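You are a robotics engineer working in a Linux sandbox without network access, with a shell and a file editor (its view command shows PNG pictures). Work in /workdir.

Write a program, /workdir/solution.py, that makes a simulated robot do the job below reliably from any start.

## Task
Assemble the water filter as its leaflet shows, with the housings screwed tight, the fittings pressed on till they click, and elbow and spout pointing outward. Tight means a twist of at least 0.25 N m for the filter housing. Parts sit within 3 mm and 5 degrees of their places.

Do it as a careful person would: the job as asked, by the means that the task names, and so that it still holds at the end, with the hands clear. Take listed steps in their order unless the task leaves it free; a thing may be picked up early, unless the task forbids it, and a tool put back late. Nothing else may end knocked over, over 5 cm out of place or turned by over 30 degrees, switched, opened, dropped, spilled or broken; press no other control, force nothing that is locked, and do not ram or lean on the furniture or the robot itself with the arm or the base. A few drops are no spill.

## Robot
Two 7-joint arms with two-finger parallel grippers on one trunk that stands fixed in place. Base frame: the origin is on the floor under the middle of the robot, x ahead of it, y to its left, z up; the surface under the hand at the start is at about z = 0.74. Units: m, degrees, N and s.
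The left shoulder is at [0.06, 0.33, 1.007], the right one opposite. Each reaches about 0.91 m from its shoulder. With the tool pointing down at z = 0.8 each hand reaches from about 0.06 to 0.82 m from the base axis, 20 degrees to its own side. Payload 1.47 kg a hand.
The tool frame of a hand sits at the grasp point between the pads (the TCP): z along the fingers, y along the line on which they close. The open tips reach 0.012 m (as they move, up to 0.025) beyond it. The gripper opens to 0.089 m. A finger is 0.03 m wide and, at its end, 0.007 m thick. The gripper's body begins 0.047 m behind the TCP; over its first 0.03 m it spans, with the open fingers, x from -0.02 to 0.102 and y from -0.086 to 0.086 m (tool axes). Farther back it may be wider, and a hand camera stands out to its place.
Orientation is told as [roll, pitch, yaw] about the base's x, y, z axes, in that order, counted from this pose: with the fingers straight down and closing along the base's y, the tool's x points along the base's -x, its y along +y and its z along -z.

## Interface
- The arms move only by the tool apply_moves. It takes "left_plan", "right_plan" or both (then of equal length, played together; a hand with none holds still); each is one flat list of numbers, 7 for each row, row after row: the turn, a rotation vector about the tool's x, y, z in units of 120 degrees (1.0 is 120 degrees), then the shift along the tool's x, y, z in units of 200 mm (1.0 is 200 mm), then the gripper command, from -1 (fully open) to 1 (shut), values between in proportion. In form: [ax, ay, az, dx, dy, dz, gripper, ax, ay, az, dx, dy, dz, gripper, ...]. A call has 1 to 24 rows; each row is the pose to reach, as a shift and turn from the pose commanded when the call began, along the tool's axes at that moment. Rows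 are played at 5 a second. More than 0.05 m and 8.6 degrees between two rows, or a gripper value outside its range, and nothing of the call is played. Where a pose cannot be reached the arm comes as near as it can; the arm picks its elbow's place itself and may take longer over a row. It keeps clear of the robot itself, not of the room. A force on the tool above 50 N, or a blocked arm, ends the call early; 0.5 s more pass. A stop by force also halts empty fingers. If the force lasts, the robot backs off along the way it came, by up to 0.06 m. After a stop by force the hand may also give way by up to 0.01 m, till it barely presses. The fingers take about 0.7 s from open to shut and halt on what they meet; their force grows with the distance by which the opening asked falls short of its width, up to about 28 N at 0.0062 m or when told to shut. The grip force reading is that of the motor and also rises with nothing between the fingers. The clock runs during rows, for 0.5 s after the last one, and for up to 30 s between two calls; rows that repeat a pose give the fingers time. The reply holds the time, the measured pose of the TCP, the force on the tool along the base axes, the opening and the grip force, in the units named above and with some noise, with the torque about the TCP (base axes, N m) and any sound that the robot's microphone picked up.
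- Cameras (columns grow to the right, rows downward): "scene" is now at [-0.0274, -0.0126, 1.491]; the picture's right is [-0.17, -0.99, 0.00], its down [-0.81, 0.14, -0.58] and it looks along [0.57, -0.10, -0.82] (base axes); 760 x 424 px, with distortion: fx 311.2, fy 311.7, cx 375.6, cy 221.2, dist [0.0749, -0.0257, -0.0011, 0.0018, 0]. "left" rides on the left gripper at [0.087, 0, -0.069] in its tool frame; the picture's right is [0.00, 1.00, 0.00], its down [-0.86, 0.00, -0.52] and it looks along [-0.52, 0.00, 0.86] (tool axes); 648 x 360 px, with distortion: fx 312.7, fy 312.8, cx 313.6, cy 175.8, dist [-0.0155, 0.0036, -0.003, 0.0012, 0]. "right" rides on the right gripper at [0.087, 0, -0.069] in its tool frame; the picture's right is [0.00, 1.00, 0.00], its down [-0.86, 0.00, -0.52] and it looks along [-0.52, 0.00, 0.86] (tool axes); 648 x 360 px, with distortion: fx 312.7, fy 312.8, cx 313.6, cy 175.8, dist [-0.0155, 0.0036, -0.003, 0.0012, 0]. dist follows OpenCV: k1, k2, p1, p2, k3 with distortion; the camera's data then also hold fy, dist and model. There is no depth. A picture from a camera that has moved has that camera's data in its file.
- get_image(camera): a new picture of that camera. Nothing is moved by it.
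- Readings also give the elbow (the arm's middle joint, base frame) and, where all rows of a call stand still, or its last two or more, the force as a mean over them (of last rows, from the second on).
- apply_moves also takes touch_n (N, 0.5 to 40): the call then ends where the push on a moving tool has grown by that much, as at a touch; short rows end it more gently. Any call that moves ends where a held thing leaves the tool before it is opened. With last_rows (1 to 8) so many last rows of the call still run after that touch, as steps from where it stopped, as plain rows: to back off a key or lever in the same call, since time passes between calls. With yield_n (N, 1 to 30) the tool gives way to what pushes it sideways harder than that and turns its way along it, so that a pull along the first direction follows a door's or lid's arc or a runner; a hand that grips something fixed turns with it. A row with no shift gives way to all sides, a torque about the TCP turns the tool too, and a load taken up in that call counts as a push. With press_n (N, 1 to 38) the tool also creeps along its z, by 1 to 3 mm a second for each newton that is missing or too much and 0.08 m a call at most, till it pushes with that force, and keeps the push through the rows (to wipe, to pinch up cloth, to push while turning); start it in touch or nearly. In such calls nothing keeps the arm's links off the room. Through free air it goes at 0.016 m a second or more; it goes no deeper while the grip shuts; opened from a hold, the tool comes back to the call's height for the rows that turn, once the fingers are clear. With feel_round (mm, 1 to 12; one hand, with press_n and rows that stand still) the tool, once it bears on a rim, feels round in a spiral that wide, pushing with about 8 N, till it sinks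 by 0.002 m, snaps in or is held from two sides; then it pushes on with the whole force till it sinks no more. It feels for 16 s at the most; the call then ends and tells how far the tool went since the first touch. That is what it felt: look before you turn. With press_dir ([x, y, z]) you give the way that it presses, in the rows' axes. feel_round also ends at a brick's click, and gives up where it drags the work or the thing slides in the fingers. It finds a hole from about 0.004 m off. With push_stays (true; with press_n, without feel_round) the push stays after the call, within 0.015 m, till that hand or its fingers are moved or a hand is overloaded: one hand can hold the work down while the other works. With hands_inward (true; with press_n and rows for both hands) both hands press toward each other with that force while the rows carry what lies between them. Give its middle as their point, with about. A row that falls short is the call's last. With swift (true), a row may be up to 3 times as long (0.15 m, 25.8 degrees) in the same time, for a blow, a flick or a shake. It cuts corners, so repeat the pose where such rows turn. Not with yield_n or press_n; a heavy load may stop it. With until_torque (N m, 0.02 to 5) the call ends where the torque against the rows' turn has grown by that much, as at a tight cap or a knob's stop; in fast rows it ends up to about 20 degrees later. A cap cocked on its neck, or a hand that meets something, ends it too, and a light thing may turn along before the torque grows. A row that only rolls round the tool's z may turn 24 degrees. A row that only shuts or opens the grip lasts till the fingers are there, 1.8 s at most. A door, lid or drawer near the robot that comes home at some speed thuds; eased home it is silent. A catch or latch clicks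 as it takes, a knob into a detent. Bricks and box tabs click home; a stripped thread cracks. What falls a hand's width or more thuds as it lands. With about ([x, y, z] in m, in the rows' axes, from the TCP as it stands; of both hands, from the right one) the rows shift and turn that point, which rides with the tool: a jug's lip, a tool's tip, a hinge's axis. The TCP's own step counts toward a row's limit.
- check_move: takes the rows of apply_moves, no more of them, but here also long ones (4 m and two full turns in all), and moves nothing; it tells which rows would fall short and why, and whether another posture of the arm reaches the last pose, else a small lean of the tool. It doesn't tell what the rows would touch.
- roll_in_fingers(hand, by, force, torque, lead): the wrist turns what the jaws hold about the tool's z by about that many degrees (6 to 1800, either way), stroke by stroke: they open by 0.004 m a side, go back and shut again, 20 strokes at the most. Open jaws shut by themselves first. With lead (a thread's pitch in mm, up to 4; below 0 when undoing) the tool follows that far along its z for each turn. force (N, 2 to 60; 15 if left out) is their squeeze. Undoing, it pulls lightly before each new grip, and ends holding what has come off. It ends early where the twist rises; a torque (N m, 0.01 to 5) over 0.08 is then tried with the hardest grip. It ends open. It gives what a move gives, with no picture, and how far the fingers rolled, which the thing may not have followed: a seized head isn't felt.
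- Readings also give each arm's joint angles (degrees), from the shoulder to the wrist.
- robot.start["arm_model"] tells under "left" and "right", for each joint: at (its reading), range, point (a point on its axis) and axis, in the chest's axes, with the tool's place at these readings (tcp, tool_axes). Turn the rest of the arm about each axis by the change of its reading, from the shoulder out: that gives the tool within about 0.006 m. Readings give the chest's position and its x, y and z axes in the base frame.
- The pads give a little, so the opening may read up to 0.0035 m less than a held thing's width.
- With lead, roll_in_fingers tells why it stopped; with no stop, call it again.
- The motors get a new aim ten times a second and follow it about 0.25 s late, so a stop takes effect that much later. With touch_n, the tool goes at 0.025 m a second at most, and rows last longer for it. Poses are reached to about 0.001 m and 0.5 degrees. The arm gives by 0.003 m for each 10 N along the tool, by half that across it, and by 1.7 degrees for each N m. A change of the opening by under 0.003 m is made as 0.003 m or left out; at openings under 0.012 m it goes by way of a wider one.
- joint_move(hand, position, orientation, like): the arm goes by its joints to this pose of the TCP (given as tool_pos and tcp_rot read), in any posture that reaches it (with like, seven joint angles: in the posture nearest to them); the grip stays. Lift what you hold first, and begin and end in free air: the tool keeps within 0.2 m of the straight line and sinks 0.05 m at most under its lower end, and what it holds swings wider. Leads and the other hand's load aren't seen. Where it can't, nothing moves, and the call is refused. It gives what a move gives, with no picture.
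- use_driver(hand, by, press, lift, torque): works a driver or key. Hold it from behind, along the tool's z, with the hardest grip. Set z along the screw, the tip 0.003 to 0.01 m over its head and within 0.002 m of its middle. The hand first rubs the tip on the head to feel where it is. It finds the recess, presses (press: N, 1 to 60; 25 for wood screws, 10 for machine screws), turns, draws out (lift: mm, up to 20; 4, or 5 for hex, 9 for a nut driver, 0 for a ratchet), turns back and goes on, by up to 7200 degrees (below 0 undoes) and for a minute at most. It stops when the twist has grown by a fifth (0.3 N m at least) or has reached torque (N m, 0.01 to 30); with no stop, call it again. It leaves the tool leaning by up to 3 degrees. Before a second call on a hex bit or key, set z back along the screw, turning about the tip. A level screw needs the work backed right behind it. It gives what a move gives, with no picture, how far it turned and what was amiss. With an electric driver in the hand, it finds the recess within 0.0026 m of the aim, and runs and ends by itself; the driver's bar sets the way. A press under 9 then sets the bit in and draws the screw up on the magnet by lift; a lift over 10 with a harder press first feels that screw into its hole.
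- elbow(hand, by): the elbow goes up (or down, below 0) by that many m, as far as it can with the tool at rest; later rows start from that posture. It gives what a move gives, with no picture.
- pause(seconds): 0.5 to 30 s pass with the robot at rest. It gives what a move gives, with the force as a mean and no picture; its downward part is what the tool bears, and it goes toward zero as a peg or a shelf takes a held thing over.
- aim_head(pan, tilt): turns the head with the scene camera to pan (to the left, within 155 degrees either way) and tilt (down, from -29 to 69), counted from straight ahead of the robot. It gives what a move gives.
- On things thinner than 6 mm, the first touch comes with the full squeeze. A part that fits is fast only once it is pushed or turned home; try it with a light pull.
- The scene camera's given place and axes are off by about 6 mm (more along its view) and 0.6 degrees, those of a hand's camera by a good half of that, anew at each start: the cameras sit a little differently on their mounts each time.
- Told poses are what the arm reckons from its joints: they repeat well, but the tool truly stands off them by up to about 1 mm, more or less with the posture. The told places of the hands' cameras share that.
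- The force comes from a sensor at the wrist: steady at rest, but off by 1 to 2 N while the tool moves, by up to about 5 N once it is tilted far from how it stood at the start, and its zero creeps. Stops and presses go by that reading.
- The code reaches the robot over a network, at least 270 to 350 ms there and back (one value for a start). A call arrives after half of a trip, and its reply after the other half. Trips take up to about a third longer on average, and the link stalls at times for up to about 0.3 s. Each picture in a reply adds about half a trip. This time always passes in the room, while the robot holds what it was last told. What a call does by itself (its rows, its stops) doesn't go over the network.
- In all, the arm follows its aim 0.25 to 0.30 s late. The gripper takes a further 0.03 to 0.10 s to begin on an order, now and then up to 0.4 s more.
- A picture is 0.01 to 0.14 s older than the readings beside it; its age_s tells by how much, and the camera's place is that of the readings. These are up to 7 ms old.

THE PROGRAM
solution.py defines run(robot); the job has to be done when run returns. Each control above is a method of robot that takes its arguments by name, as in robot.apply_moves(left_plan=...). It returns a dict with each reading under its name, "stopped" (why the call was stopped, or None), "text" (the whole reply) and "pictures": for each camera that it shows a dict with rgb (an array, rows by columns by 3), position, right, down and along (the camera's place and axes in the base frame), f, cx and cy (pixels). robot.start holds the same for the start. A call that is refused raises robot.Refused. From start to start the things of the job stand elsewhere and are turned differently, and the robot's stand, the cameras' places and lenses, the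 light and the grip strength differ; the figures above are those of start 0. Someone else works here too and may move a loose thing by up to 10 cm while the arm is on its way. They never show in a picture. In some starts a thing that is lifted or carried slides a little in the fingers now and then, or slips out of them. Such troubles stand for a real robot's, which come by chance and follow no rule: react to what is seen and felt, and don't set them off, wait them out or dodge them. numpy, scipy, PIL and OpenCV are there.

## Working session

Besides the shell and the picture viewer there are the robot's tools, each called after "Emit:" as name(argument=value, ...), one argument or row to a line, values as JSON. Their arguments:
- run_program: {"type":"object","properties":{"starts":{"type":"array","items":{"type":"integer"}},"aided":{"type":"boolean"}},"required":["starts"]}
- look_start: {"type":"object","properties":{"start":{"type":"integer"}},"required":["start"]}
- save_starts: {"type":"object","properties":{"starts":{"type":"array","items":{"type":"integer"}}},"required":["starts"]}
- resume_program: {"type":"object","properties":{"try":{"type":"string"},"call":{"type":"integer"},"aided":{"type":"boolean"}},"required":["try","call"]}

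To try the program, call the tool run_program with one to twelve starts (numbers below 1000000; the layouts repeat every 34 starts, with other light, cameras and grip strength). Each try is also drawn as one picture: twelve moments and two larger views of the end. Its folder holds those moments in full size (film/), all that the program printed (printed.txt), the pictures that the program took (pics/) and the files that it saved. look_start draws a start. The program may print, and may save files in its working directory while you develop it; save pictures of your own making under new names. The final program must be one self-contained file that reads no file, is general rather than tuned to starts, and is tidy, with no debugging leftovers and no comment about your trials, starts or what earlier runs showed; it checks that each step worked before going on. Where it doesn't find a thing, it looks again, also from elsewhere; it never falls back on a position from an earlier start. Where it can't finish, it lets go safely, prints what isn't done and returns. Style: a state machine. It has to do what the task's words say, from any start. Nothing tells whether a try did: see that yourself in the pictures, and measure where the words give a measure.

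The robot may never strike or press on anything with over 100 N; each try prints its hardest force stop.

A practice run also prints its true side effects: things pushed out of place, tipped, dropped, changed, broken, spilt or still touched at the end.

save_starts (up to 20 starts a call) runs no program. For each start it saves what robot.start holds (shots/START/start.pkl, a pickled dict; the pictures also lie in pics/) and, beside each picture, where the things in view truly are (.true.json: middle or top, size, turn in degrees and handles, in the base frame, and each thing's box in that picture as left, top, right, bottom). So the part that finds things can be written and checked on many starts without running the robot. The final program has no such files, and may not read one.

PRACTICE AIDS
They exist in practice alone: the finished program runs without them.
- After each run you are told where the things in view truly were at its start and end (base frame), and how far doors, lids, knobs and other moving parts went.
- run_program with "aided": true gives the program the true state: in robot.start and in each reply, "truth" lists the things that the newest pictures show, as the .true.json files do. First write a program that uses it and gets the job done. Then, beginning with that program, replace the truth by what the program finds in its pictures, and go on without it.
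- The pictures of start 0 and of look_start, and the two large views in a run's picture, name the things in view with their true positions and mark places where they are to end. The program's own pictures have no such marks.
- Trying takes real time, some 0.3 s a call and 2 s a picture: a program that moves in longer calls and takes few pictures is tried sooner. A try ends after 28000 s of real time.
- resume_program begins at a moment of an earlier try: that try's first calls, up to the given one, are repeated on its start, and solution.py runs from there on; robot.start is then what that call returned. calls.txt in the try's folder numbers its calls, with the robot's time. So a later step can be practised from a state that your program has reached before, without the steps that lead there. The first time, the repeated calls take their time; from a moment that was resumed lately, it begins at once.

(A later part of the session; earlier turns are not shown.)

Emit:
run_program(
  starts=[31,34,38,43],
  aided=true,
)

```text
start 31: the program ran to its end; ended at 814 s after 422 calls; force stops 0; side effects: none; picture: runs/016_start31/film.png
truly, at the start (base frame, m): filter base middle [0.57, 0.005, 0.771], turned -90.0 degrees; sealing ring middle [0.47, 0.392, 0.758], turned -90.0 degrees; sediment cartridge middle [0.63, 0.308, 0.798], turned 67.0 degrees; cartridge plug middle [0.555, 0.375, 0.765], turned -90.0 degrees; sealing ring middle [0.47, 0.305, 0.758], turned -90.0 degrees; carbon cartridge middle [0.377, 0.33, 0.79], turned 46.0 degrees; cartridge plug middle [0.555, 0.305, 0.765], turned -90.0 degrees; sealing ring middle [0.47, 0.218, 0.758], turned -90.0 degrees; resin cartridge middle [0.428, 0.049, 0.79], turned 2.0 degrees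; cartridge plug middle [0.677, 0.16, 0.755], turned 176.0 degrees; filter housing middle [0.547, -0.455, 0.772], turned -90.0 degrees; filter housing middle [0.65, -0.295, 0.81], turned -90.0 degrees; filter housing middle [0.719, -0.168, 0.772], turned -17.0 degrees; inlet elbow middle [0.642, -0.411, 0.755], turned 30.0 degrees; pressure gauge middle [0.465, -0.295, 0.765], turned -90.0 degrees; flow knob middle [0.452, -0.042, 0.752], turned -151.0 degrees
truly, at the end (base frame, m): filter base middle [0.57, 0.005, 0.771], turned -90.0 degrees; sealing ring middle [0.602, -0.082, 0.778], turned 119.0 degrees; sediment cartridge middle [0.63, 0.308, 0.798], turned 67.0 degrees; cartridge plug middle [0.555, 0.375, 0.765], turned -90.0 degrees; carbon cartridge middle [0.377, 0.33, 0.79], turned 46.0 degrees; cartridge plug middle [0.555, 0.305, 0.765], turned -90.0 degrees; sealing ring middle [0.602, 0.005, 0.778], turned -157.0 degrees; resin cartridge middle [0.428, 0.049, 0.79], turned 2.0 degrees; cartridge plug middle [0.651, 0.225, 0.763], turned 154.0 degrees; filter housing middle [0.547, -0.455, 0.772], turned -90.0 degrees; filter housing middle [0.65, -0.295, 0.81], turned -90.0 degrees; filter housing middle [0.719, -0.168, 0.772], turned -17.0 degrees; inlet elbow middle [0.642, -0.411, 0.755], turned 30.0 degrees; pressure gauge middle [0.465, -0.295, 0.765], turned -90.0 degrees; flow knob middle [0.452, -0.042, 0.752], turned -151.0 degrees; filter spout middle [0.55, -0.335, 0.836], turned 90.0 degrees
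 65 decide 
   469 s call 243 snap 66 hunt missing ['ring']
     find ring False [] 
   483 s call 252 snap 67 decide 
   483 s call 252 snap 68 hunt missing ['ring']
     find ring False [] 
   498 s call 261 snap 69 decide 
   498 s call 261 snap 70 hunt missing ['ring']
     route room 35 2
     find ring False [] 
   518 s call 271 snap 71 decide 
   518 s call 271 snap 72 hunt missing ['ring']
     find ring False [] 
   538 s call 281 snap 73 decide 
   538 s call 281 snap 74 hunt missing ['ring']
     find ring False [] 
   559 s call 290 snap 75 decide 
   559 s call 290 snap 76 hunt missing ['ring']
     find ring False [] 
   577 s call 299 snap 77 decide 
   577 s call 299 snap 78 hunt missing ['ring']
     find ring False [] 
   593 s call 308 snap 79 decide 
   593 s call 308 snap 80 hunt missing ['ring']
     find ring False [] 
   610 s call 317 snap 81 decide 
   610 s call 317 snap 82 hunt missing ['ring']
     find ring False [] 
   626 s call 326 snap 83 decide 
   626 s call 326 snap 84 hunt missing ['ring']
     route room 35 2
     find ring False [] 
   647 s call 337 snap 85 decide 
   647 s call 337 snap 86 hunt missing ['ring']
     find ring False [] 
   663 s call 346 snap 87 decide 
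   663 s call 346 snap 88 hunt missing ['ring']
     route room 35 2
     find ring False [] 
   679 s call 356 snap 89 decide 
   679 s call 356 snap 90 hunt missing ['ring']
     route room 35 2
     find ring False [] 
   698 s call 366 snap 91 decide 
   698 s call 366 snap 92 hunt missing ['ring']
     find ring False [] 
   726 s call 376 snap 93 decide 
   726 s call 376 snap 94 hunt missing ['ring']
     find ring False [] 
   741 s call 385 snap 95 decide 
   741 s call 385 snap 96 hunt missing ['ring']
     find ring False [] 
   760 s call 394 snap 97 decide 
   760 s call 394 snap 98 hunt missing ['ring']
     find ring False [] 
   775 s call 403 snap 99 decide 
   775 s call 403 snap 100 hunt missing ['ring']
     find ring False [] 
   791 s call 412 snap 101 decide 
   791 s call 412 snap 102 hunt missing ['ring']
     find ring False [] 
   808 s call 421 snap 103 decide 
   808 s call 421 snap 104 give_up missing ['ring']
   808 s call 421 snap 105 finish 
Not done: ring (stage 2), sediment (stage 3), carbon (stage 3), resin (stage 3), plug (stage 4), plug (stage 4), plug (stage 4), housing (stage 5), housing (stage 5), housing (stage 5), gauge (stage 6), knob (stage 6), elbow (stage 7), spout (stage 7)
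real 1192 s, sim 814 s None

start 34: the program ran to its end; ended at 940 s after 445 calls; force stops 0; side effects: filter housing1 on the floor; picture: runs/016_start34/film.png
truly, at the start (base frame, m): filter base middle [0.512, -0.115, 0.771], turned 22.0 degrees; sealing ring middle [0.42, 0.292, 0.758], turned -90.0 degrees; sediment cartridge middle [0.619, 0.226, 0.798], turned 162.0 degrees; cartridge plug middle [0.505, 0.275, 0.765], turned -90.0 degrees; sealing ring middle [0.42, 0.205, 0.758], turned -90.0 degrees; carbon cartridge middle [0.457, 0.407, 0.79], turned 21.0 degrees; cartridge plug middle [0.534, 0.133, 0.762], turned 118.0 degrees; sealing ring middle [0.42, 0.118, 0.758], turned -90.0 degrees; resin cartridge middle [0.342, 0.102, 0.79], turned -43.0 degrees; cartridge plug middle [0.591, 0.049, 0.755], turned -43.0 degrees; filter housing middle [0.622, -0.308, 0.776], turned 0.0 degrees; filter housing middle [0.524, -0.341, 0.776], turned -31.0 degrees; filter housing middle [0.534, -0.544, 0.773], turned -90.0 degrees; inlet elbow middle [0.338, -0.341, 0.749], turned 3.0 degrees; pressure gauge middle [0.547, -0.414, 0.765], turned 29.0 degrees; flow knob middle [0.451, -0.475, 0.76], turned -90.0 degrees
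truly, at the end (base frame, m): filter base middle [0.512, -0.115, 0.771], turned 22.0 degrees; sealing ring middle [0.419, -0.119, 0.778], turned -98.0 degrees; sediment cartridge middle [0.419, -0.119, 0.826], turned 91.0 degrees; cartridge plug middle [0.5, -0.085, 0.879], turned -84.0 degrees; sealing ring middle [0.5, -0.086, 0.778], turned -62.0 degrees; carbon cartridge middle [0.5, -0.086, 0.826], turned 4.0 degrees; cartridge plug middle [0.419, -0.118, 0.879], turned 72.0 degrees; sealing ring middle [0.581, -0.052, 0.778], turned -99.0 degrees; resin cartridge middle [0.581, -0.053, 0.826], turned -89.0 degrees; cartridge plug middle [0.581, -0.053, 0.879], turned -62.0 degrees; filter housing middle [0.622, -0.308, 0.776], turned 0.0 degrees; filter housing middle [0.534, -0.544, 0.773], turned -90.0 degrees; inlet elbow middle [0.338, -0.341, 0.749], turned 3.0 degrees; pressure gauge middle [0.547, -0.414, 0.765], turned 29.0 degrees; flow knob middle [0.451, -0.475, 0.76], turned -90.0 degrees; filter spout middle [0.5, -0.435, 0.836], turned 90.0 degrees
6] tilt 0/2
   610 s call 325 snap 96 decide 
== right housing step 11 cost 4.1 lean 44/45 w56 at [ 524.6 -341.8  776.2] tilt 89
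   610 s call 325 snap 97 reach 
     route room 35 3
     confirm housing True sup 0.60 match 0.95 [-0.1 -0.   0.6] [-0.5 -0.8  0.3] truth-est [-0.5  0.8 -0.9] tilt 90/90
   625 s call 331 snap 98 grasp 
   636 s call 335 snap 99 carry  w 56.1
     route room 35 3
     ! REFUSED joint_move it found no way there; nothing moved
   654 s call 340 snap 100 align 
     held sup 0.72 tool [ 0.9  0.3 -0. ] [-0.1  0.8  0.3] log 343 truth-est [0.8 2.6 1. ] tilt 0/1
     base sup 0.00 [0. 0. 0.] [0.0, 0.0, -0.0]
While in 'align': the base is not where it was
   656 s call 342 snap 101 recover 
   660 s call 344 snap 102 decide 
   660 s call 344 snap 103 hunt missing ['base']
     find base False [] 
   679 s call 354 snap 104 decide 
   679 s call 354 snap 105 hunt missing ['base']
     find base False [] 
   700 s call 363 snap 106 decide 
   700 s call 363 snap 107 hunt missing ['base']
     find base False [] 
   723 s call 372 snap 108 decide 
   723 s call 372 snap 109 hunt missing ['base']
     find base False [] 
   746 s call 381 snap 110 decide 
   746 s call 381 snap 111 hunt missing ['base']
     find base False [] 
   765 s call 390 snap 112 decide 
   765 s call 390 snap 113 hunt missing ['base']
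     find base False [] 
     cpu 7 s
   786 s call 399 snap 114 decide 
   786 s call 399 snap 115 hunt missing ['base']
     route room 35 None
     route room 20 2
     find base False [] 
     cpu 11 s
   809 s call 409 snap 116 decide 
   809 s call 409 snap 117 hunt missing ['base']
     find base False [] 
     cpu 12 s
   835 s call 418 snap 118 decide 
   835 s call 418 snap 119 hunt missing ['base']
     find base False [] 
     cpu 12 s
   835 s call 418 snap 120 decide 
   835 s call 418 snap 121 hunt missing ['base']
     find base False [] 
     cpu 13 s
   873 s call 427 snap 122 decide 
   873 s call 427 snap 123 hunt missing ['base']
     find base False [] 
     cpu 10 s
   899 s call 436 snap 124 decide 
   899 s call 436 snap 125 give_up missing ['base']
     ! 440 apply_moves {'touch_n': 4} ['stopped in row 4 (right hand): the force on the tool changed by as much as was asked']
     ! 441 apply_moves {} ['heard: thud']
   932 s call 442 snap 126 finish 
Not done: housing (stage 5), housing (stage 5), housing (stage 5), gauge (stage 6), knob (stage 6), elbow (stage 7), spout (stage 7)
real 1301 s, sim 940 s None

start 38: the program ran to its end; ended at 2105 s after 1032 calls; force stops 0; side effects: none; picture: runs/016_start38/film.png
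truly, at the start (base frame, m): filter base middle [0.637, 0.021, 0.771], turned -90.0 degrees; sealing ring middle [0.52, 0.392, 0.758], turned -90.0 degrees; sediment cartridge middle [0.675, 0.286, 0.798], turned -126.0 degrees; cartridge plug middle [0.574, 0.38, 0.762], turned 98.0 degrees; sealing ring middle [0.52, 0.305, 0.758], turned -90.0 degrees; carbon cartridge middle [0.799, 0.165, 0.787], turned 115.0 degrees; cartridge plug middle [0.688, 0.37, 0.763], turned -8.0 degrees; sealing ring middle [0.52, 0.218, 0.758], turned -90.0 degrees; resin cartridge middle [0.444, 0.427, 0.79], turned 159.0 degrees; cartridge plug middle [0.524, 0.466, 0.755], turned 104.0 degrees; filter housing middle [0.592, -0.202, 0.776], turned -56.0 degrees; filter housing middle [0.694, -0.285, 0.81], turned -95.0 degrees; filter housing middle [0.651, -0.467, 0.768], turned -96.0 degrees; inlet elbow middle [0.815, -0.413, 0.749], turned 167.0 degrees; pressure gauge middle [0.504, -0.243, 0.765], turned 78.0 degrees; flow knob middle [0.504, -0.091, 0.752], turned -158.0 degrees
truly, at the end (base frame, m): filter base middle [0.636, 0.021, 0.771], turned -90.0 degrees; sealing ring middle [0.669, 0.108, 0.778], turned -62.0 degrees; sediment cartridge middle [0.669, 0.108, 0.826], turned -151.0 degrees; cartridge plug middle [0.669, 0.108, 0.879], turned 44.0 degrees; sealing ring middle [0.668, 0.022, 0.778], turned -45.0 degrees; carbon cartridge middle [0.668, 0.021, 0.826], turned 113.0 degrees; cartridge plug middle [0.669, 0.022, 0.879], turned -72.0 degrees; sealing ring middle [0.668, -0.066, 0.778], turned -51.0 degrees; resin cartridge middle [0.668, -0.066, 0.826], turned -114.0 degrees; cartridge plug middle [0.668, -0.066, 0.879], turned 172.0 degrees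; filter housing middle [0.668, 0.021, 0.843], turned -141.0 degrees; filter housing middle [0.667, -0.066, 0.843], turned -110.0 degrees; filter housing middle [0.669, 0.108, 0.843], turned -123.0 degrees; inlet elbow middle [0.588, 0.139, 0.792], turned -96.0 degrees; pressure gauge middle [0.586, 0.062, 0.793], turned 78.0 degrees; flow knob middle [0.586, -0.013, 0.788], turned -162.0 degrees
281 reach 
     route room 35 2
     confirm elbow True sup 0.76 match 0.59 [ 2.4 -0.1  0.8] [-1.9  2.5  0.3] truth-est [ 0.6  1.  -1.3] tilt 90/92
  2015 s call 987 snap 282 grasp 
  2027 s call 991 snap 283 carry  w 44.0
     route room 35 2
     ! REFUSED joint_move it found no way there; nothing moved
  2038 s call 994 snap 284 align 
     held sup 0.72 tool [1.4 0.6 0.9] [ 0.1  1.2 -0.8] log 997 truth-est [0.  1.2 0.2] tilt 2/2
  2041 s call 997 snap 285 insert 
     ! 999 apply_moves {'touch_n': 4} ['stopped in row 13 (left hand): the force on the tool changed by as much as was asked']
  2046 s call 999 snap 286 release height 0.2 F [-0.1 -0.1  0.7] w 44.0
  2050 s call 1001 snap 287 decide 
== left elbow step 14 cost 2.4 lean 15/15 w20 at [ 480.  -118.8  756. ] tilt 0
  2050 s call 1001 snap 288 reach 
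     route room 35 2
     confirm elbow True sup 0.86 match 0.76 [ 0.4 -0.2  0. ] [ 0.  -0.   1.5] truth-est [-0.4  0.1  0. ] tilt 0/0
  2058 s call 1006 snap 289 grasp 
  2068 s call 1010 snap 290 carry  w 20.1
     route room 35 2
  2074 s call 1012 snap 291 align 
     held sup 0.82 tool [-0.9  0.5 -0.5] [0.1 0.7 0.1] log 1015 truth-est [ 0.2  1.6 -1. ] tilt 0/1
     base sup 0.66 [ 0.2 -0.5  1. ] [0.08, -0.09, 0.05]
     held sup 0.81 tool [-0.2 -0.1 -0.1] [ 0.  -0.  -0.3] log 1019 truth-est [ 0.1  1.1 -1.5] tilt 1/0
     base sup 0.56 [-0.2 -1.4  0.5] [0.01, 0.23, -0.03]
  2082 s call 1019 snap 292 insert 
     ! 1021 apply_moves {'touch_n': 4} ['stopped in row 8 (left hand): the force on the tool changed by as much as was asked']
     ! 1022 apply_moves {'press_n': 10, 'feel_round': 4} ['the left tool went since the first touch: [-0.0008, 0.0001, -0.0118]', 'stopped in row 4 (left hand): it sank and bears again, or is held from two sides']
     {'press_n': 10, 'feel_round': 4} turned 0 moved [ -0.3   0.2 -11.2] F [-1.6  0.3  6.4] Tz -0.01 w 20.1
  2090 s call 1022 snap 293 press height 1.0 F [-1.8  0.9  5.8]
     ! 1023 apply_moves {'press_n': 18} ['heard: snap']
     {'press_n': 18} turned 0 moved [ 0.1 -0.1 -1.6] F [-7.5  1.7 16.3] Tz 0.00 w 20.1
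  2093 s call 1023 snap 294 release height -0.6 F [-7.6  2.3 15.8] w 20.1
  2100 s call 1028 snap 295 check 
     base sup 0.66 [-0.1  0.5  0.5] [-0.0, 0.23, 0.03]
     confirm elbow True sup 0.91 match 0.38 [ 1.2 -1.4 -0.9] [ 0.4 -0.3 -6.1] truth-est [-0.2  3.2  0.9] tilt 0/0
  2101 s call 1030 snap 296 decide 
  2101 s call 1030 snap 297 finish 
The filter is assembled.
real 2779 s, sim 2104 s None

start 43: the program ran to its end; ended at 864 s after 439 calls; force stops 0; side effects: none; picture: runs/016_start43/film.png
truly, at the start (base frame, m): filter base middle [0.608, 0.006, 0.771], turned -83.0 degrees; sealing ring middle [0.519, 0.4, 0.758], turned -94.0 degrees; sediment cartridge middle [0.652, 0.306, 0.798], turned -172.0 degrees; cartridge plug middle [0.697, 0.37, 0.763], turned -61.0 degrees; sealing ring middle [0.513, 0.313, 0.758], turned -94.0 degrees; carbon cartridge middle [0.474, 0.061, 0.79], turned 167.0 degrees; cartridge plug middle [0.69, 0.238, 0.763], turned -104.0 degrees; sealing ring middle [0.507, 0.226, 0.758], turned -94.0 degrees; resin cartridge middle [0.571, 0.489, 0.758], turned -179.0 degrees; cartridge plug middle [0.428, 0.125, 0.755], turned 4.0 degrees; filter housing middle [0.554, -0.425, 0.774], turned -97.0 degrees; filter housing middle [0.645, -0.228, 0.776], turned -156.0 degrees; filter housing middle [0.658, -0.444, 0.768], turned -107.0 degrees; inlet elbow middle [0.431, -0.421, 0.749], turned 126.0 degrees; pressure gauge middle [0.554, -0.247, 0.765], turned -3.0 degrees; flow knob middle [0.434, -0.192, 0.752], turned -99.0 degrees
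truly, at the end (base frame, m): filter base middle [0.608, 0.006, 0.771], turned -83.0 degrees; sealing ring middle [0.65, -0.078, 0.783], turned -109.0 degrees; sediment cartridge middle [0.652, 0.306, 0.798], turned -172.0 degrees; cartridge plug middle [0.697, 0.37, 0.763], turned -61.0 degrees; carbon cartridge middle [0.474, 0.061, 0.79], turned 167.0 degrees; cartridge plug middle [0.69, 0.238, 0.763], turned -104.0 degrees; sealing ring middle [0.64, 0.01, 0.778], turned -77.0 degrees; resin cartridge middle [0.571, 0.489, 0.758], turned -179.0 degrees; cartridge plug middle [0.428, 0.125, 0.755], turned 4.0 degrees; filter housing middle [0.554, -0.425, 0.774], turned -95.0 degrees; filter housing middle [0.646, -0.231, 0.776], turned -156.0 degrees; filter housing middle [0.658, -0.444, 0.768], turned -107.0 degrees; inlet elbow middle [0.431, -0.421, 0.749], turned 126.0 degrees; pressure gauge middle [0.554, -0.247, 0.765], turned -3.0 degrees; flow knob middle [0.434, -0.192, 0.752], turned -99.0 degrees; filter spout middle [0.593, -0.327, 0.836], turned 90.0 degrees
False [array([ 615.9, -139.2,  801.3]), array([ 546.4, -261. ,  861. ])] 
   530 s call 269 snap 62 decide 
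   530 s call 269 snap 63 hunt missing ['ring']
     route room 35 2
     find ring False [] 
   547 s call 279 snap 64 decide 
   547 s call 279 snap 65 hunt missing ['ring']
     find ring False [] 
   567 s call 288 snap 66 decide 
   567 s call 288 snap 67 hunt missing ['ring']
     find ring False [] 
   591 s call 298 snap 68 decide 
   591 s call 298 snap 69 hunt missing ['ring']
     find ring False [] 
   607 s call 307 snap 70 decide 
   607 s call 307 snap 71 hunt missing ['ring']
     find ring False [] 
   622 s call 316 snap 72 decide 
   622 s call 316 snap 73 hunt missing ['ring']
     find ring False [] 
   638 s call 325 snap 74 decide 
   638 s call 325 snap 75 hunt missing ['ring']
     find ring False [] 
   655 s call 334 snap 76 decide 
   655 s call 334 snap 77 hunt missing ['ring']
     find ring False [] 
   670 s call 343 snap 78 decide 
   670 s call 343 snap 79 hunt missing ['ring']
     route room 35 2
     find ring False [] 
   695 s call 354 snap 80 decide 
   695 s call 354 snap 81 hunt missing ['ring']
     route room 35 2
     find ring False [] 
   712 s call 364 snap 82 decide 
   712 s call 364 snap 83 hunt missing ['ring']
     find ring False [] 
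   729 s call 373 snap 84 decide 
   729 s call 373 snap 85 hunt missing ['ring']
     route room 35 2
     find ring False [] 
   752 s call 383 snap 86 decide 
   752 s call 383 snap 87 hunt missing ['ring']
     find ring False [] 
   775 s call 393 snap 88 decide 
   775 s call 393 snap 89 hunt missing ['ring']
     find ring False [] 
   794 s call 402 snap 90 decide 
   794 s call 402 snap 91 hunt missing ['ring']
     find ring False [] 
   810 s call 411 snap 92 decide 
   810 s call 411 snap 93 hunt missing ['ring']
     find ring False [] 
   826 s call 420 snap 94 decide 
   826 s call 420 snap 95 hunt missing ['ring']
     find ring False [] 
   842 s call 429 snap 96 decide 
   842 s call 429 snap 97 hunt missing ['ring']
     find ring False [] 
   855 s call 438 snap 98 decide 
   855 s call 438 snap 99 give_up missing ['ring']
   855 s call 438 snap 100 finish 
Not done: ring (stage 2), ring (stage 2), sediment (stage 3), carbon (stage 3), resin (stage 3), plug (stage 4), plug (stage 4), plug (stage 4), housing (stage 5), housing (stage 5), housing (stage 5), gauge (stage 6), knob (stage 6), elbow (stage 7), spout (stage 7)
real 1080 s, sim 864 s None
```

```bash
cd /workdir && head -110 runs/016_start31/printed.txt | cut -c1-200
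```

```text
     0 s call 0 snap 0 survey 
     cpu 44 s
    53 s call 32 snap 1 decide 
== left ring step 1 cost 3.2 lean 0/0 w9 at [470.1 218.6 758.7] tilt 0
    53 s call 32 snap 2 reach 
     confirm ring True sup 0.73 match 0.98 [-0.  -0.3  0. ] [-0.   0.  -0.5] truth-est [-0.1 -0.3 -0.7] tilt 0/0
    91 s call 37 snap 3 grasp 
   102 s call 41 snap 4 carry  w 9.1
     route room 35 2
   106 s call 43 snap 5 align 
     held sup 0.71 tool [-0.8 -0.3 -1.2] [ 0.4 -1.8 -0.1] log 45 truth-est [ 1.  -0.3 -0.3] tilt 1/2
     base sup 0.56 [ 0.1  0.3 -0. ] [0.0, -0.05, -0.02]
     held sup 0.75 tool [-0.  -0.1 -0.3] [ 0.2 -0.   0. ] log 49 truth-est [ 0.8  0.2 -1.6] tilt 2/0
     base sup 0.54 [-0.2 -0.1  0.1] [0.07, -0.01, -0.01]
   115 s call 50 snap 6 insert 
     ! 52 apply_moves {'touch_n': 4} ['stopped in row 9 (left hand): the force on the tool changed by as much as was asked']
   119 s call 52 snap 7 release height 19.0 F [ 0.1 -0.1  0.8] w 9.1
   122 s call 54 snap 8 check 
     base sup 0.60 [-0.2  0.1 -0.1] [-0.05, 0.03, 0.05]
     confirm ring True sup 0.80 match 0.22 [ 0.2 -0.2  0.1] [1.8 5.5 0. ] truth-est [-0.2 -0.2 -0.8] tilt 0/6
While in 'check': the ring is not seen at its seat
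   124 s call 56 snap 9 recover 
   127 s call 57 snap 10 decide 
   127 s call 57 snap 11 hunt missing ['ring']
     find ring True [602.4   5.7 780. ] truth-est [-0.4 -0.7 -2. ] tilt 0/2
   141 s call 66 snap 12 decide 
== left ring step 2 cost 3.4 lean 0/0 w9 at [470.1 305.7 758.7] tilt 0
   141 s call 66 snap 13 reach 
     confirm ring True sup 0.74 match 0.98 [-1.   0.4  0. ] [ 0.   0.  -0.5] truth-est [ 0.9 -1.1 -0.7] tilt 0/0
   149 s call 70 snap 14 grasp 
   159 s call 74 snap 15 carry  w 9.1
     route room 35 2
While in 'carry': the ring slipped out of the fingers
   163 s call 76 snap 16 recover 
   166 s call 77 snap 17 decide 
   166 s call 77 snap 18 hunt missing ['ring']
     find ring False [] 
   182 s call 87 snap 19 decide 
   182 s call 87 snap 20 hunt missing ['ring']
     route room 35 2
     route room 35 2
     find ring False [array([451.1, 321.7, 772.8]), array([450.9, 357.9, 760.9])] 
   200 s call 98 snap 21 decide 
   200 s call 98 snap 22 hunt missing ['ring']
     find ring False [array([468.5, 321.3, 815.2])] 
   219 s call 108 snap 23 decide 
   219 s call 108 snap 24 hunt missing ['ring']
     find ring False [array([476. , 336.4, 895.5]), array([356.9,   4.3, 849. ])] 
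   237 s call 117 snap 25 decide 
   237 s call 117 snap 26 hunt missing ['ring']
     ! 121 joint_move {'hand': 'left'} ['heard: thud', 'stopped (left hand): the held thing left the tool']
While in 'hunt': the held thing left the tool
   247 s call 121 snap 27 recover 
     ! 122 pause {'seconds': 1.5} ['heard: thud']
   249 s call 122 snap 28 decide 
   249 s call 122 snap 29 hunt missing ['ring']
     find ring False [array([476. , 336.4, 895.5])] 
   263 s call 132 snap 30 decide 
   263 s call 132 snap 31 hunt missing ['ring']
     find ring False [] 
   283 s call 142 snap 32 decide 
   283 s call 142 snap 33 hunt missing ['ring']
     route room 35 2
     find ring False [] 
   306 s call 153 snap 34 decide 
   306 s call 153 snap 35 hunt missing ['ring']
     route room 35 None
     route room 20 None
     route room 8 None
While in 'hunt': the right arm has no free way
   306 s call 153 snap 36 recover 
   314 s call 154 snap 37 decide 
   314 s call 154 snap 38 hunt missing ['ring']
     find ring False [] 
   328 s call 164 snap 39 decide 
   328 s call 164 snap 40 hunt missing ['ring']
     find ring False [] 
   346 s call 173 snap 41 decide 
== left ring step 2 cost 3.3 lean 0/0 w9 at [470.  392.8 758.7] tilt 0
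   346 s call 173 snap 42 reach 
     confirm ring True sup 0.70 match 0.98 [ 0.3 -0.2  0. ] [ 0.  -0.  -0.6] truth-est [-0.3 -0.6 -0.7] tilt 0/0
   355 s call 177 snap 43 grasp 
   366 s call 181 snap 44 carry  w 9.6
     route room 35 2
   370 s call 183 snap 45 align 
     held sup 0.77 tool [-0.8 -0.2 -1.3] [ 0.5 -2.3 -0.1] log 185 truth-est [ 1.  -0.5 -1.5] tilt 2/2
     base sup 0.61 [ 0.3 -0.1  0.4] [-0.02, -0.19, -0.01]
     held sup 0.75 tool [ 0.1 -0.  -0.4] [0.2 0.1 0. ] log 188 truth-est [ 0.4 -0.4 -1.3] tilt 3/0
     base sup 0.66 [-0.3  0.2  0.4] [0.13, -0.04, -0.05]
     held sup 0.79 tool [ 0.   0.1 -0. ] [0.1 0.1 0. ] log 192 truth-est [ 0.1 -0.9 -1.2] tilt 2/0
     base sup 0.60 [-0.2 -0.2  0.1] [0.32, -0.02, -0.0]
   382 s call 193 snap 46 insert 
     ! 195 apply_moves {'touch_n': 4} ['stopped in row 8 (left hand): the force on the tool changed by as much as was asked']
   386 s call 195 snap 47 release height 19.5 F [-0.5  0.3  0.7] w 9.6
   389 s call 197 snap 48 check 
     base sup 0.74 [ 0.1 -0.1  0.2] [0.01, -0.09, 0.03]
     confirm ring True sup 0.79 match 0.26 [-0.7 -0.2  1.1] [-0.1 -0.1 -0. ] truth-est [ 0.5 -0.2 -1.8] tilt 0/0
   390 s call 199 snap 49 decide 
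== left plug ASIDE [650.  225.5 748. ] tilt 0 cost 1.9 lean 0/0 w16 at [677.4 160.6 755. ] tilt 0
   390 s call 199 snap 50 reach 
     confirm plug True sup 0.73 match 0.99 [-0.7 -0.2  0. ] [-0.  -0.  -0.1] truth-est [ 0.2 -0.4  0. ] tilt 0/0
   397 s call 203 snap 51 grasp 
   409 s call 207 snap 52 carry  w 16.1
   411 s call 208 snap 53 align 
     held sup 0.81 tool [-0.8  0.2 -0.3] [-0.   1.3  0. ] log 210 truth-est [ 1.1 -0.6  0.1] tilt 0/1
   414 s call 211 snap 54 insert 
     ! 213 apply_moves {'touch_n': 4} ['stopped in row 14 (left hand): the force on the tool changed by as much as was asked']
   419 s call 213 snap 55 release height 0.3 F [ 0.2 -0.   0.3] w 16.1
   422 s call 215 snap 56 decide 
== left plug ASIDE [650.  225.5 748. ] tilt 0 cost 1.8 lean 0/0 w16 at [650.  225.5 763. ] tilt 0
```

View /workdir/runs/016_start38/film.png

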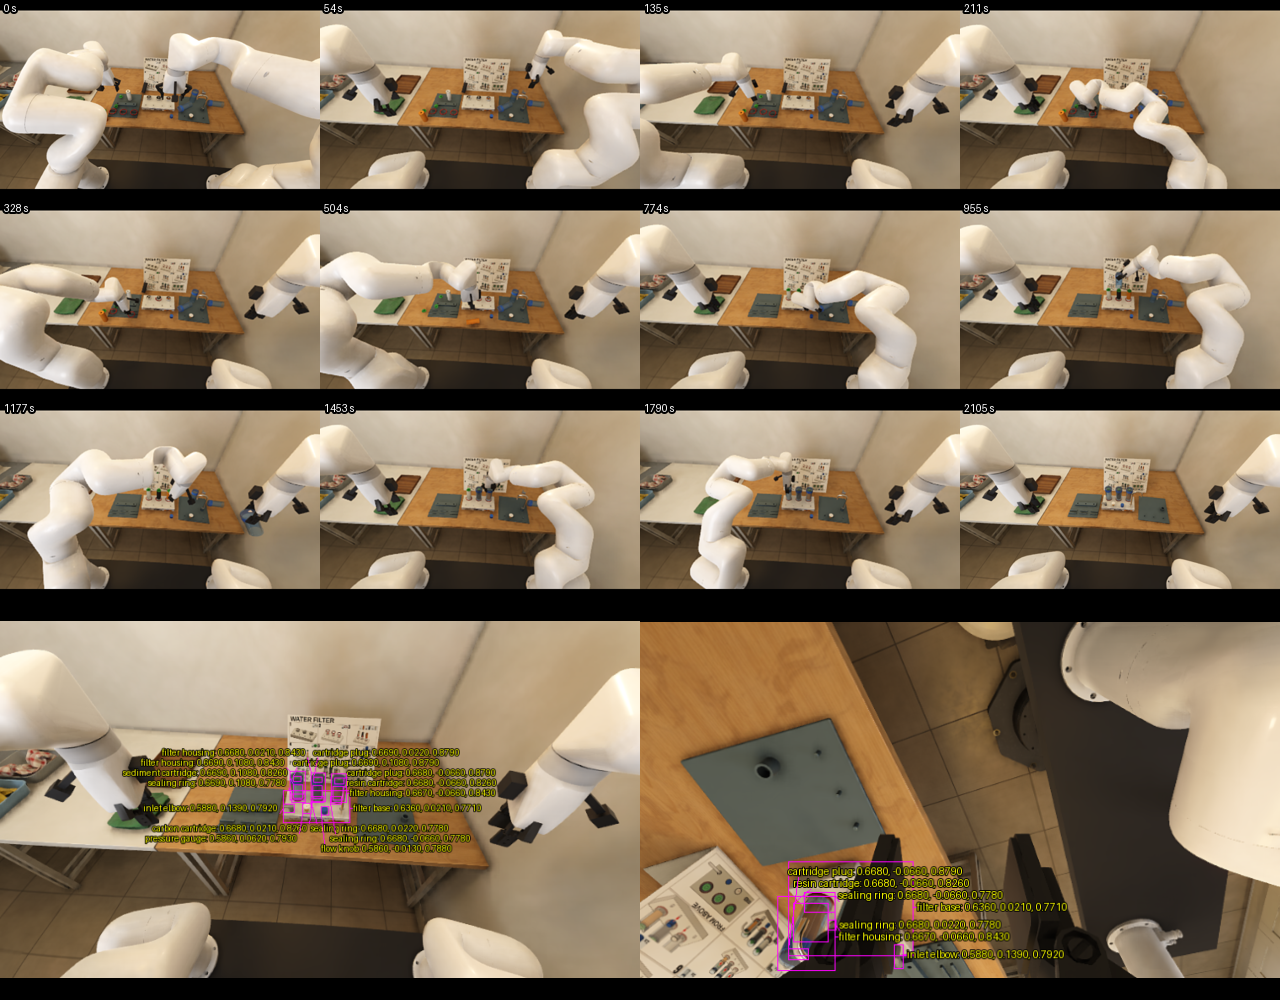

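```bash
cd /workdir && grep -v -E "snap [0-9]+ (decide|reach|grasp|insert|check|align) $|route room 35 2|the force on the tool changed|^     held sup 0\.[6-9]|^     base sup 0\.[5-9]" runs/016_start38/printed.txt | cut -c1-170 | head -190
```

```text
     0 s call 0 snap 0 survey 
     find elbow False [array([ 814.9, -412.6,  749.7]), array([502.7, 406.6, 750.7]), array([502. , 407.7, 753.2])] 
     cpu 42 s
    59 s call 32 snap 2 hunt missing ['elbow']
     find elbow True [ 815.2 -412.8  750.2] truth-est [-0.2 -0.2 -1.2] tilt 90/92
== left ring step 1 cost 2.6 lean 0/0 w9 at [520.1 216.7 759.8] tilt 0
     confirm ring True sup 0.94 match 0.96 [-0.   0.3  0.1] [-0.5 -1.  -0. ] truth-est [-0.   1.  -1.9] tilt 0/1
     ! 52 apply_moves {'touch_n': 20} ['stopped in row 4 (left hand): the held thing left the tool']
While in 'grasp': the held thing left the tool
   129 s call 52 snap 6 recover 
   133 s call 54 snap 8 hunt missing ['ring']
     find ring True [509.3 225.5 758. ] truth-est [-0.3  1.5 -1. ] tilt 13/167
== left ring step 1 cost 2.6 lean 0/0 w9 at [519.8 303.5 759.6] tilt 180
     confirm ring True sup 0.89 match 0.94 [ 0.1 -0.1  0.4] [ 0.6  0.9 -0. ] truth-est [ 0.   1.6 -2. ] tilt 0/179
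   164 s call 71 snap 12 carry  w 9.6
   182 s call 82 snap 15 release height 18.9 F [0.4 0.  0.5] w 9.6
     confirm ring True sup 0.83 match 0.26 [0.3 0.6 0.9] [ 0.6 -0.7 -0. ] truth-est [ 0.4  1.7 -1.6] tilt 0/1
== right ring step 2 cost 3.8 lean 13/0 w9 at [509.3 225.5 758. ] tilt 167
     confirm ring True sup 0.92 match 0.95 [-0.6  1.6  0. ] [0.9 0.4 0.1] truth-est [ 0.3 -0.1 -1.1] tilt 13/168
While in 'grasp': the fingers closed to 0 mm on the ring
   207 s call 96 snap 20 recover 
== right ring step 2 cost 3.8 lean 12/0 w9 at [508.7 227.1 758.1] tilt 168
     confirm ring True sup 0.94 match 0.96 [-5.8 -0.2 -1.2] [-0.6  1.4 -0.3] truth-est [ 0.1 -0.9 -0.9] tilt 11/169
While in 'reach': things near the ring are not where they were
   218 s call 101 snap 23 recover 
== right ring step 2 cost 3.4 lean 11/0 w9 at [502.9 226.9 756.9] tilt 169
     confirm ring True sup 0.94 match 0.96 [ 0.2 -0.3  0.2] [-0.3 -0.3 -0. ] truth-est [-0.1 -0.5 -1.1] tilt 11/168
     ! 109 apply_moves {'touch_n': 20} ['stopped in row 5 (right hand): the held thing left the tool']
While in 'grasp': the held thing left the tool
   232 s call 109 snap 27 recover 
   236 s call 111 snap 29 hunt missing ['ring']
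     find ring True [495.4 229.4 755.8] truth-est [-0.4  1.6 -0.8] tilt 9/172
== left ring step 2 cost 6.3 lean 1/0 w9 at [519.8 390.5 759.5] tilt 179
     confirm ring True sup 0.89 match 0.95 [-0.1  0.1  0.2] [-0.6  1.8  0. ] truth-est [ 0.3  1.5 -1.7] tilt 0/178
     ! 130 apply_moves {'touch_n': 20} ['stopped in row 2 (left hand): the held thing left the tool']
While in 'grasp': the held thing left the tool
   271 s call 130 snap 33 recover 
   275 s call 132 snap 35 hunt missing ['ring']
     find ring True [520.6 387.1 758.7] truth-est [ 0.4  1.9 -0.7] tilt 0/0
== left ring step 2 cost 6.9 lean 8/0 w9 at [495.4 229.4 755.8] tilt 172
     confirm ring True sup 0.92 match 0.96 [0.2 0.1 0.1] [-1.1 -1.5  0.1] truth-est [-0.6  1.4 -1. ] tilt 9/170
     ! 149 apply_moves {'touch_n': 20} ['stopped in row 4 (left hand): the held thing left the tool']
While in 'grasp': the held thing left the tool
   304 s call 149 snap 39 recover 
   308 s call 151 snap 41 hunt missing ['ring']
     find ring True [499.7 233.5 755.7] truth-est [ 0.3  1.5 -0.7] tilt 9/9
== left ring step 2 cost 6.4 lean 9/0 w9 at [499.7 233.5 755.7] tilt 9
     confirm ring True sup 0.91 match 0.95 [-0.4  0.4  0.1] [ 1.6 -0.3  0.1] truth-est [ 0.7  1.2 -0.8] tilt 9/7
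   341 s call 168 snap 45 carry  w 9.3
   358 s call 179 snap 48 release height 17.6 F [-0.   0.1  0.6] w 9.3
     confirm ring True sup 0.82 match 0.27 [ 0.4 -0.3  0.4] [ 0.3 -0.4 -0. ] truth-est [-0.5  1.  -1.1] tilt 0/1
== left ring step 0 cost 3.2 lean 0/0 w9 at [520.6 387.1 758.7] tilt 0
     confirm ring True sup 0.73 match 0.98 [-0.5  0.3  0. ] [ 0.  -0.  -0.5] truth-est [ 0.9  1.6 -0.7] tilt 0/0
   382 s call 192 snap 53 carry  w 9.9
   402 s call 206 snap 56 release height 21.9 F [-0.1 -0.1  0.2] w 9.9
     confirm ring True sup 0.82 match 0.23 [1.1 0.2 0.2] [ 0.9  5.  -0. ] truth-est [ 0.   1.  -0.9] tilt 0/5
While in 'check': the ring is not seen at its seat
   407 s call 210 snap 58 recover 
   410 s call 211 snap 60 hunt missing ['ring']
     find ring True [669.8 107.  778.7] truth-est [ 0.2  1.  -0.7] tilt 0/0
== left carbon step 4 cost 5.5 lean 14/60 w38 at [799.  163.5 788. ] tilt 134
     confirm carbon True sup 0.89 match 0.82 [-0.7 -0.3 -0.1] [-0.2 -0.5  0.1] truth-est [ 0.7  1.8 -0.9] tilt 46/134
   446 s call 228 snap 64 carry  w 38.1
   467 s call 239 snap 67 release height -0.2 F [0.5 0.  1. ] w 38.1
     confirm carbon True sup 0.85 match 0.75 [-1.   0.3  0.1] [-0.1  0.2  0. ] truth-est [ 1.7  1.2 -0.1] tilt 0/0
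== left resin step 5 cost 1.3 lean 15/15 w38 at [444.  425.4 790. ] tilt 0
     confirm resin True sup 0.87 match 0.95 [0.1 0.5 0. ] [-0.  0. -0.] truth-est [-0.1  1.1 -0. ] tilt 0/0
   495 s call 252 snap 72 carry  w 38.1
     ! 253 joint_move {'hand': 'left'} ['stopped (left hand): the held thing left the tool']
While in 'carry': the held thing left the tool
   497 s call 253 snap 73 recover 
   500 s call 254 snap 75 hunt missing ['resin']
     find resin True [441.1  53.4 758.7] truth-est [-0.1  1.6 -0.7] tilt 90/90
== right resin step 5 cost 4.1 lean 30/60 w38 at [441.1  53.4 758.7] tilt 90
     confirm resin True sup 0.85 match 0.91 [0.  0.9 0.6] [-0.4 -0.1 -0.1] truth-est [-0.1  0.7 -1.3] tilt 90/89
   536 s call 272 snap 79 carry  w 38.1
   556 s call 283 snap 82 release height 0.8 F [0.2 0.7 1.4] w 38.1
     confirm resin True sup 0.83 match 0.73 [-0.3 -0.6 -0.1] [-0.5  0.2  0. ] truth-est [1.6 2.  0.1] tilt 0/1
== left sediment step 3 cost 0.9 lean 0/0 w38 at [674.8 284.9 798. ] tilt 0
     confirm sediment True sup 0.96 match 0.78 [ 0.1 -0.6  0. ] [ 0.   0.  -0.1] truth-est [ 0.1  1.7 -0. ] tilt 0/0
   587 s call 297 snap 87 carry  w 36.9
   605 s call 308 snap 90 release height 0.6 F [ 0.3 -0.1  0.7] w 36.9
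     confirm sediment False sup 0.84 match 0.08 [ 1.  -0.2  1. ] [-0.1  0.1 -0. ] truth-est [0.6 1.2 0. ] tilt 0/0
While in 'check': the sediment is not seen at its seat
   609 s call 312 snap 92 recover 
   612 s call 313 snap 94 hunt missing ['sediment']
     find sediment True [669.9 106.5 826. ] truth-est [ 0.1  1.5 -0. ] tilt 0/0
== left plug step 7 cost 3.8 lean 15/15 w16 at [687.6 368.6 763. ] tilt 0
     confirm plug True sup 0.91 match 0.97 [-0.1  0.4  0. ] [ 0.   0.  -0.1] truth-est [ 0.4  1.  -0. ] tilt 0/0
   646 s call 330 snap 98 carry  w 15.5
   666 s call 344 snap 101 release height 2.8 F [-0.3 -0.2  1.1] w 15.5
     confirm plug True sup 0.88 match 0.95 [0.7 0.5 0. ] [-1.2 -1.3 -0. ] truth-est [ 0.5  0.6 -0. ] tilt 0/2
== left plug step 8 cost 4.1 lean 15/15 w16 at [523.8 464.4 755. ] tilt 0
     confirm plug True sup 0.82 match 0.98 [0.5 0.6 0. ] [-0.   0.  -0.2] truth-est [-0.3  1.1  0. ] tilt 0/0
   689 s call 357 snap 106 carry  w 16.1
   710 s call 369 snap 109 release height -0.4 F [ 0.  -0.1  0.6] w 16.1
     confirm plug True sup 0.86 match 0.94 [ 0.8 -0.4  2.5] [ 0.6 -0.2 -0.1] truth-est [-0.   1.8 -2.5] tilt 0/1
== left plug step 6 cost 3.5 lean 39/0 w16 at [573.9 377.8 761.9] tilt 39
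     confirm plug True sup 0.80 match 0.96 [-1.5 -0.6  0.7] [ 2.9 -2.7  3.2] truth-est [ 0.6  0.9 -0.7] tilt 40/40
While in 'reach': things near the plug are not where they were
   722 s call 378 snap 113 recover 
== left plug step 6 cost 3.8 lean 40/0 w16 at [572.4 377.1 762.7] tilt 40
     confirm plug True sup 0.83 match 0.97 [ 0.2 -0.6 -0.1] [-0.4  0.1 -0.3] truth-est [ 0.5  1.4 -0.6] tilt 40/40
   740 s call 386 snap 117 carry  w 16.1
   761 s call 400 snap 120 release height 1.8 F [-0.1  0.1  1. ] w 16.1
     confirm plug True sup 0.79 match 0.58 [0.1 0.5 0.8] [-1.2  0.9 -0. ] truth-est [ 0.   1.  -0.8] tilt 0/2
== right housing step 10 cost 3.9 lean 44/45 w56 at [ 592.6 -203.8  776.7] tilt 89
     confirm housing True sup 0.68 match 0.81 [0.1 0.8 3.8] [-2.6 -1.7  1. ] truth-est [-0.8  1.  -4.5] tilt 90/92
While in 'reach': things near the housing are not where they were
   776 s call 409 snap 124 recover 
== right housing step 10 cost 4.0 lean 47/45 w56 at [ 592.8 -203.   780.5] tilt 92
     confirm housing True sup 0.67 match 0.80 [-0.2  0.2 -0.2] [ 0.6  0.4 -0. ] truth-est [-0.5  0.8 -4.3] tilt 90/91
   793 s call 417 snap 128 carry  w 56.1
     route room 35 3
     base sup 0.00 [0. 0. 0.] [0.0, 0.0, 0.0]
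While in 'align': the base is not where it was
   800 s call 422 snap 130 recover 
   804 s call 424 snap 132 hunt missing ['base']
     find base False [] 
   822 s call 434 snap 134 hunt missing ['base']
     route room 35 None
     route room 20 2
     find base True [637.1  20.2 771. ] truth-est [-0.1  0.8  0. ] tilt 0/0
   840 s call 444 snap 136 replan 
== right housing step 10 cost 1.5 lean -/44 w56 at [669.3  20.  972.9] tilt 1
   840 s call 444 snap 137 carry  w 23.6
     base sup 0.00 [0. 0. 0.] [0.0, 0.0, 0.0]
While in 'align': the base is not where it was
   853 s call 448 snap 139 recover 
   858 s call 450 snap 141 hunt missing ['base']
     find base False [] 
   876 s call 460 snap 143 hunt missing ['base']
     route room 35 None
     route room 20 2
     find base True [636.9  20.2 771. ] truth-est [0.1 0.8 0. ] tilt 0/0
   895 s call 470 snap 145 replan 
== right housing step 10 cost 1.5 lean -/44 w56 at [669.5  19.9 974.2] tilt 0
   895 s call 470 snap 146 carry  w 23.6
     base sup 0.00 [0. 0. 0.] [0.0, 0.0, -0.0]
While in 'align': the base is not where it was
   907 s call 474 snap 148 recover 
   911 s call 476 snap 150 hunt missing ['base']
     find base False [] 
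   929 s call 486 snap 152 hunt missing ['base']
     route room 35 None
     route room 20 None
     find base True [636.9  20.2 771. ] truth-est [0.1 0.8 0. ] tilt 0/0
   945 s call 495 snap 154 replan 
== right housing step 10 cost 1.5 lean -/44 w56 at [669.2  20.2 974.1] tilt 0
   945 s call 495 snap 155 carry  w 23.6
     base sup 0.00 [0. 0. 0.] [0.0, 0.0, 0.0]
While in 'align': the base is not where it was
   956 s call 499 snap 157 recover 
   961 s call 501 snap 159 hunt missing ['base']
     find base False [] 
   978 s call 511 snap 161 hunt missing ['base']
     route room 35 None
     route room 20 2
     find base True [637.   20.2 771. ] truth-est [-0.   0.8  0. ] tilt 0/0
   996 s call 521 snap 163 replan 
== right housing step 10 cost 1.5 lean -/45 w56 at [668.7  19.  974.1] tilt 1
   996 s call 521 snap 164 carry  w 23.6
     base sup 0.00 [0. 0. 0.] [0.0, 0.0, 0.0]
While in 'align': the base is not where it was
  1007 s call 525 snap 166 recover 
  1011 s call 527 snap 168 hunt missing ['base']
     find base False [] 
  1028 s call 537 snap 170 hunt missing ['base']
     route room 35 None
     route room 20 None
     find base True [637.   20.1 771. ] truth-est [0.  0.9 0. ] tilt 0/0
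  1044 s call 546 snap 172 replan 
== right housing step 10 cost 1.4 lean -/43 w56 at [669.5  21.8 973.3] tilt 2
  1044 s call 546 snap 173 carry  w 23.6
     base sup 0.00 [0. 0. 0.] [0.0, 0.0, 0.0]
While in 'align': the base is not where it was
  1054 s call 550 snap 175 recover 
  1058 s call 552 snap 177 hunt missing ['base']
     find base False [] 
  1076 s call 562 snap 179 hunt missing ['base']
     route room 35 None
     route room 20 None
     find base True [637.   20.2 771. ] truth-est [0.  0.8 0. ] tilt 0/0
  1092 s call 571 snap 181 replan 
== right housing step 10 cost 1.4 lean -/43 w56 at [669.2  20.6 974.2] tilt 0
  1092 s call 571 snap 182 carry  w 23.6
     base sup 0.00 [0. 0. 0.] [0.0, 0.0, 0.0]
While in 'align': the base is not where it was
  1103 s call 575 snap 184 recover 
  1107 s call 577 snap 186 hunt missing ['base']
```

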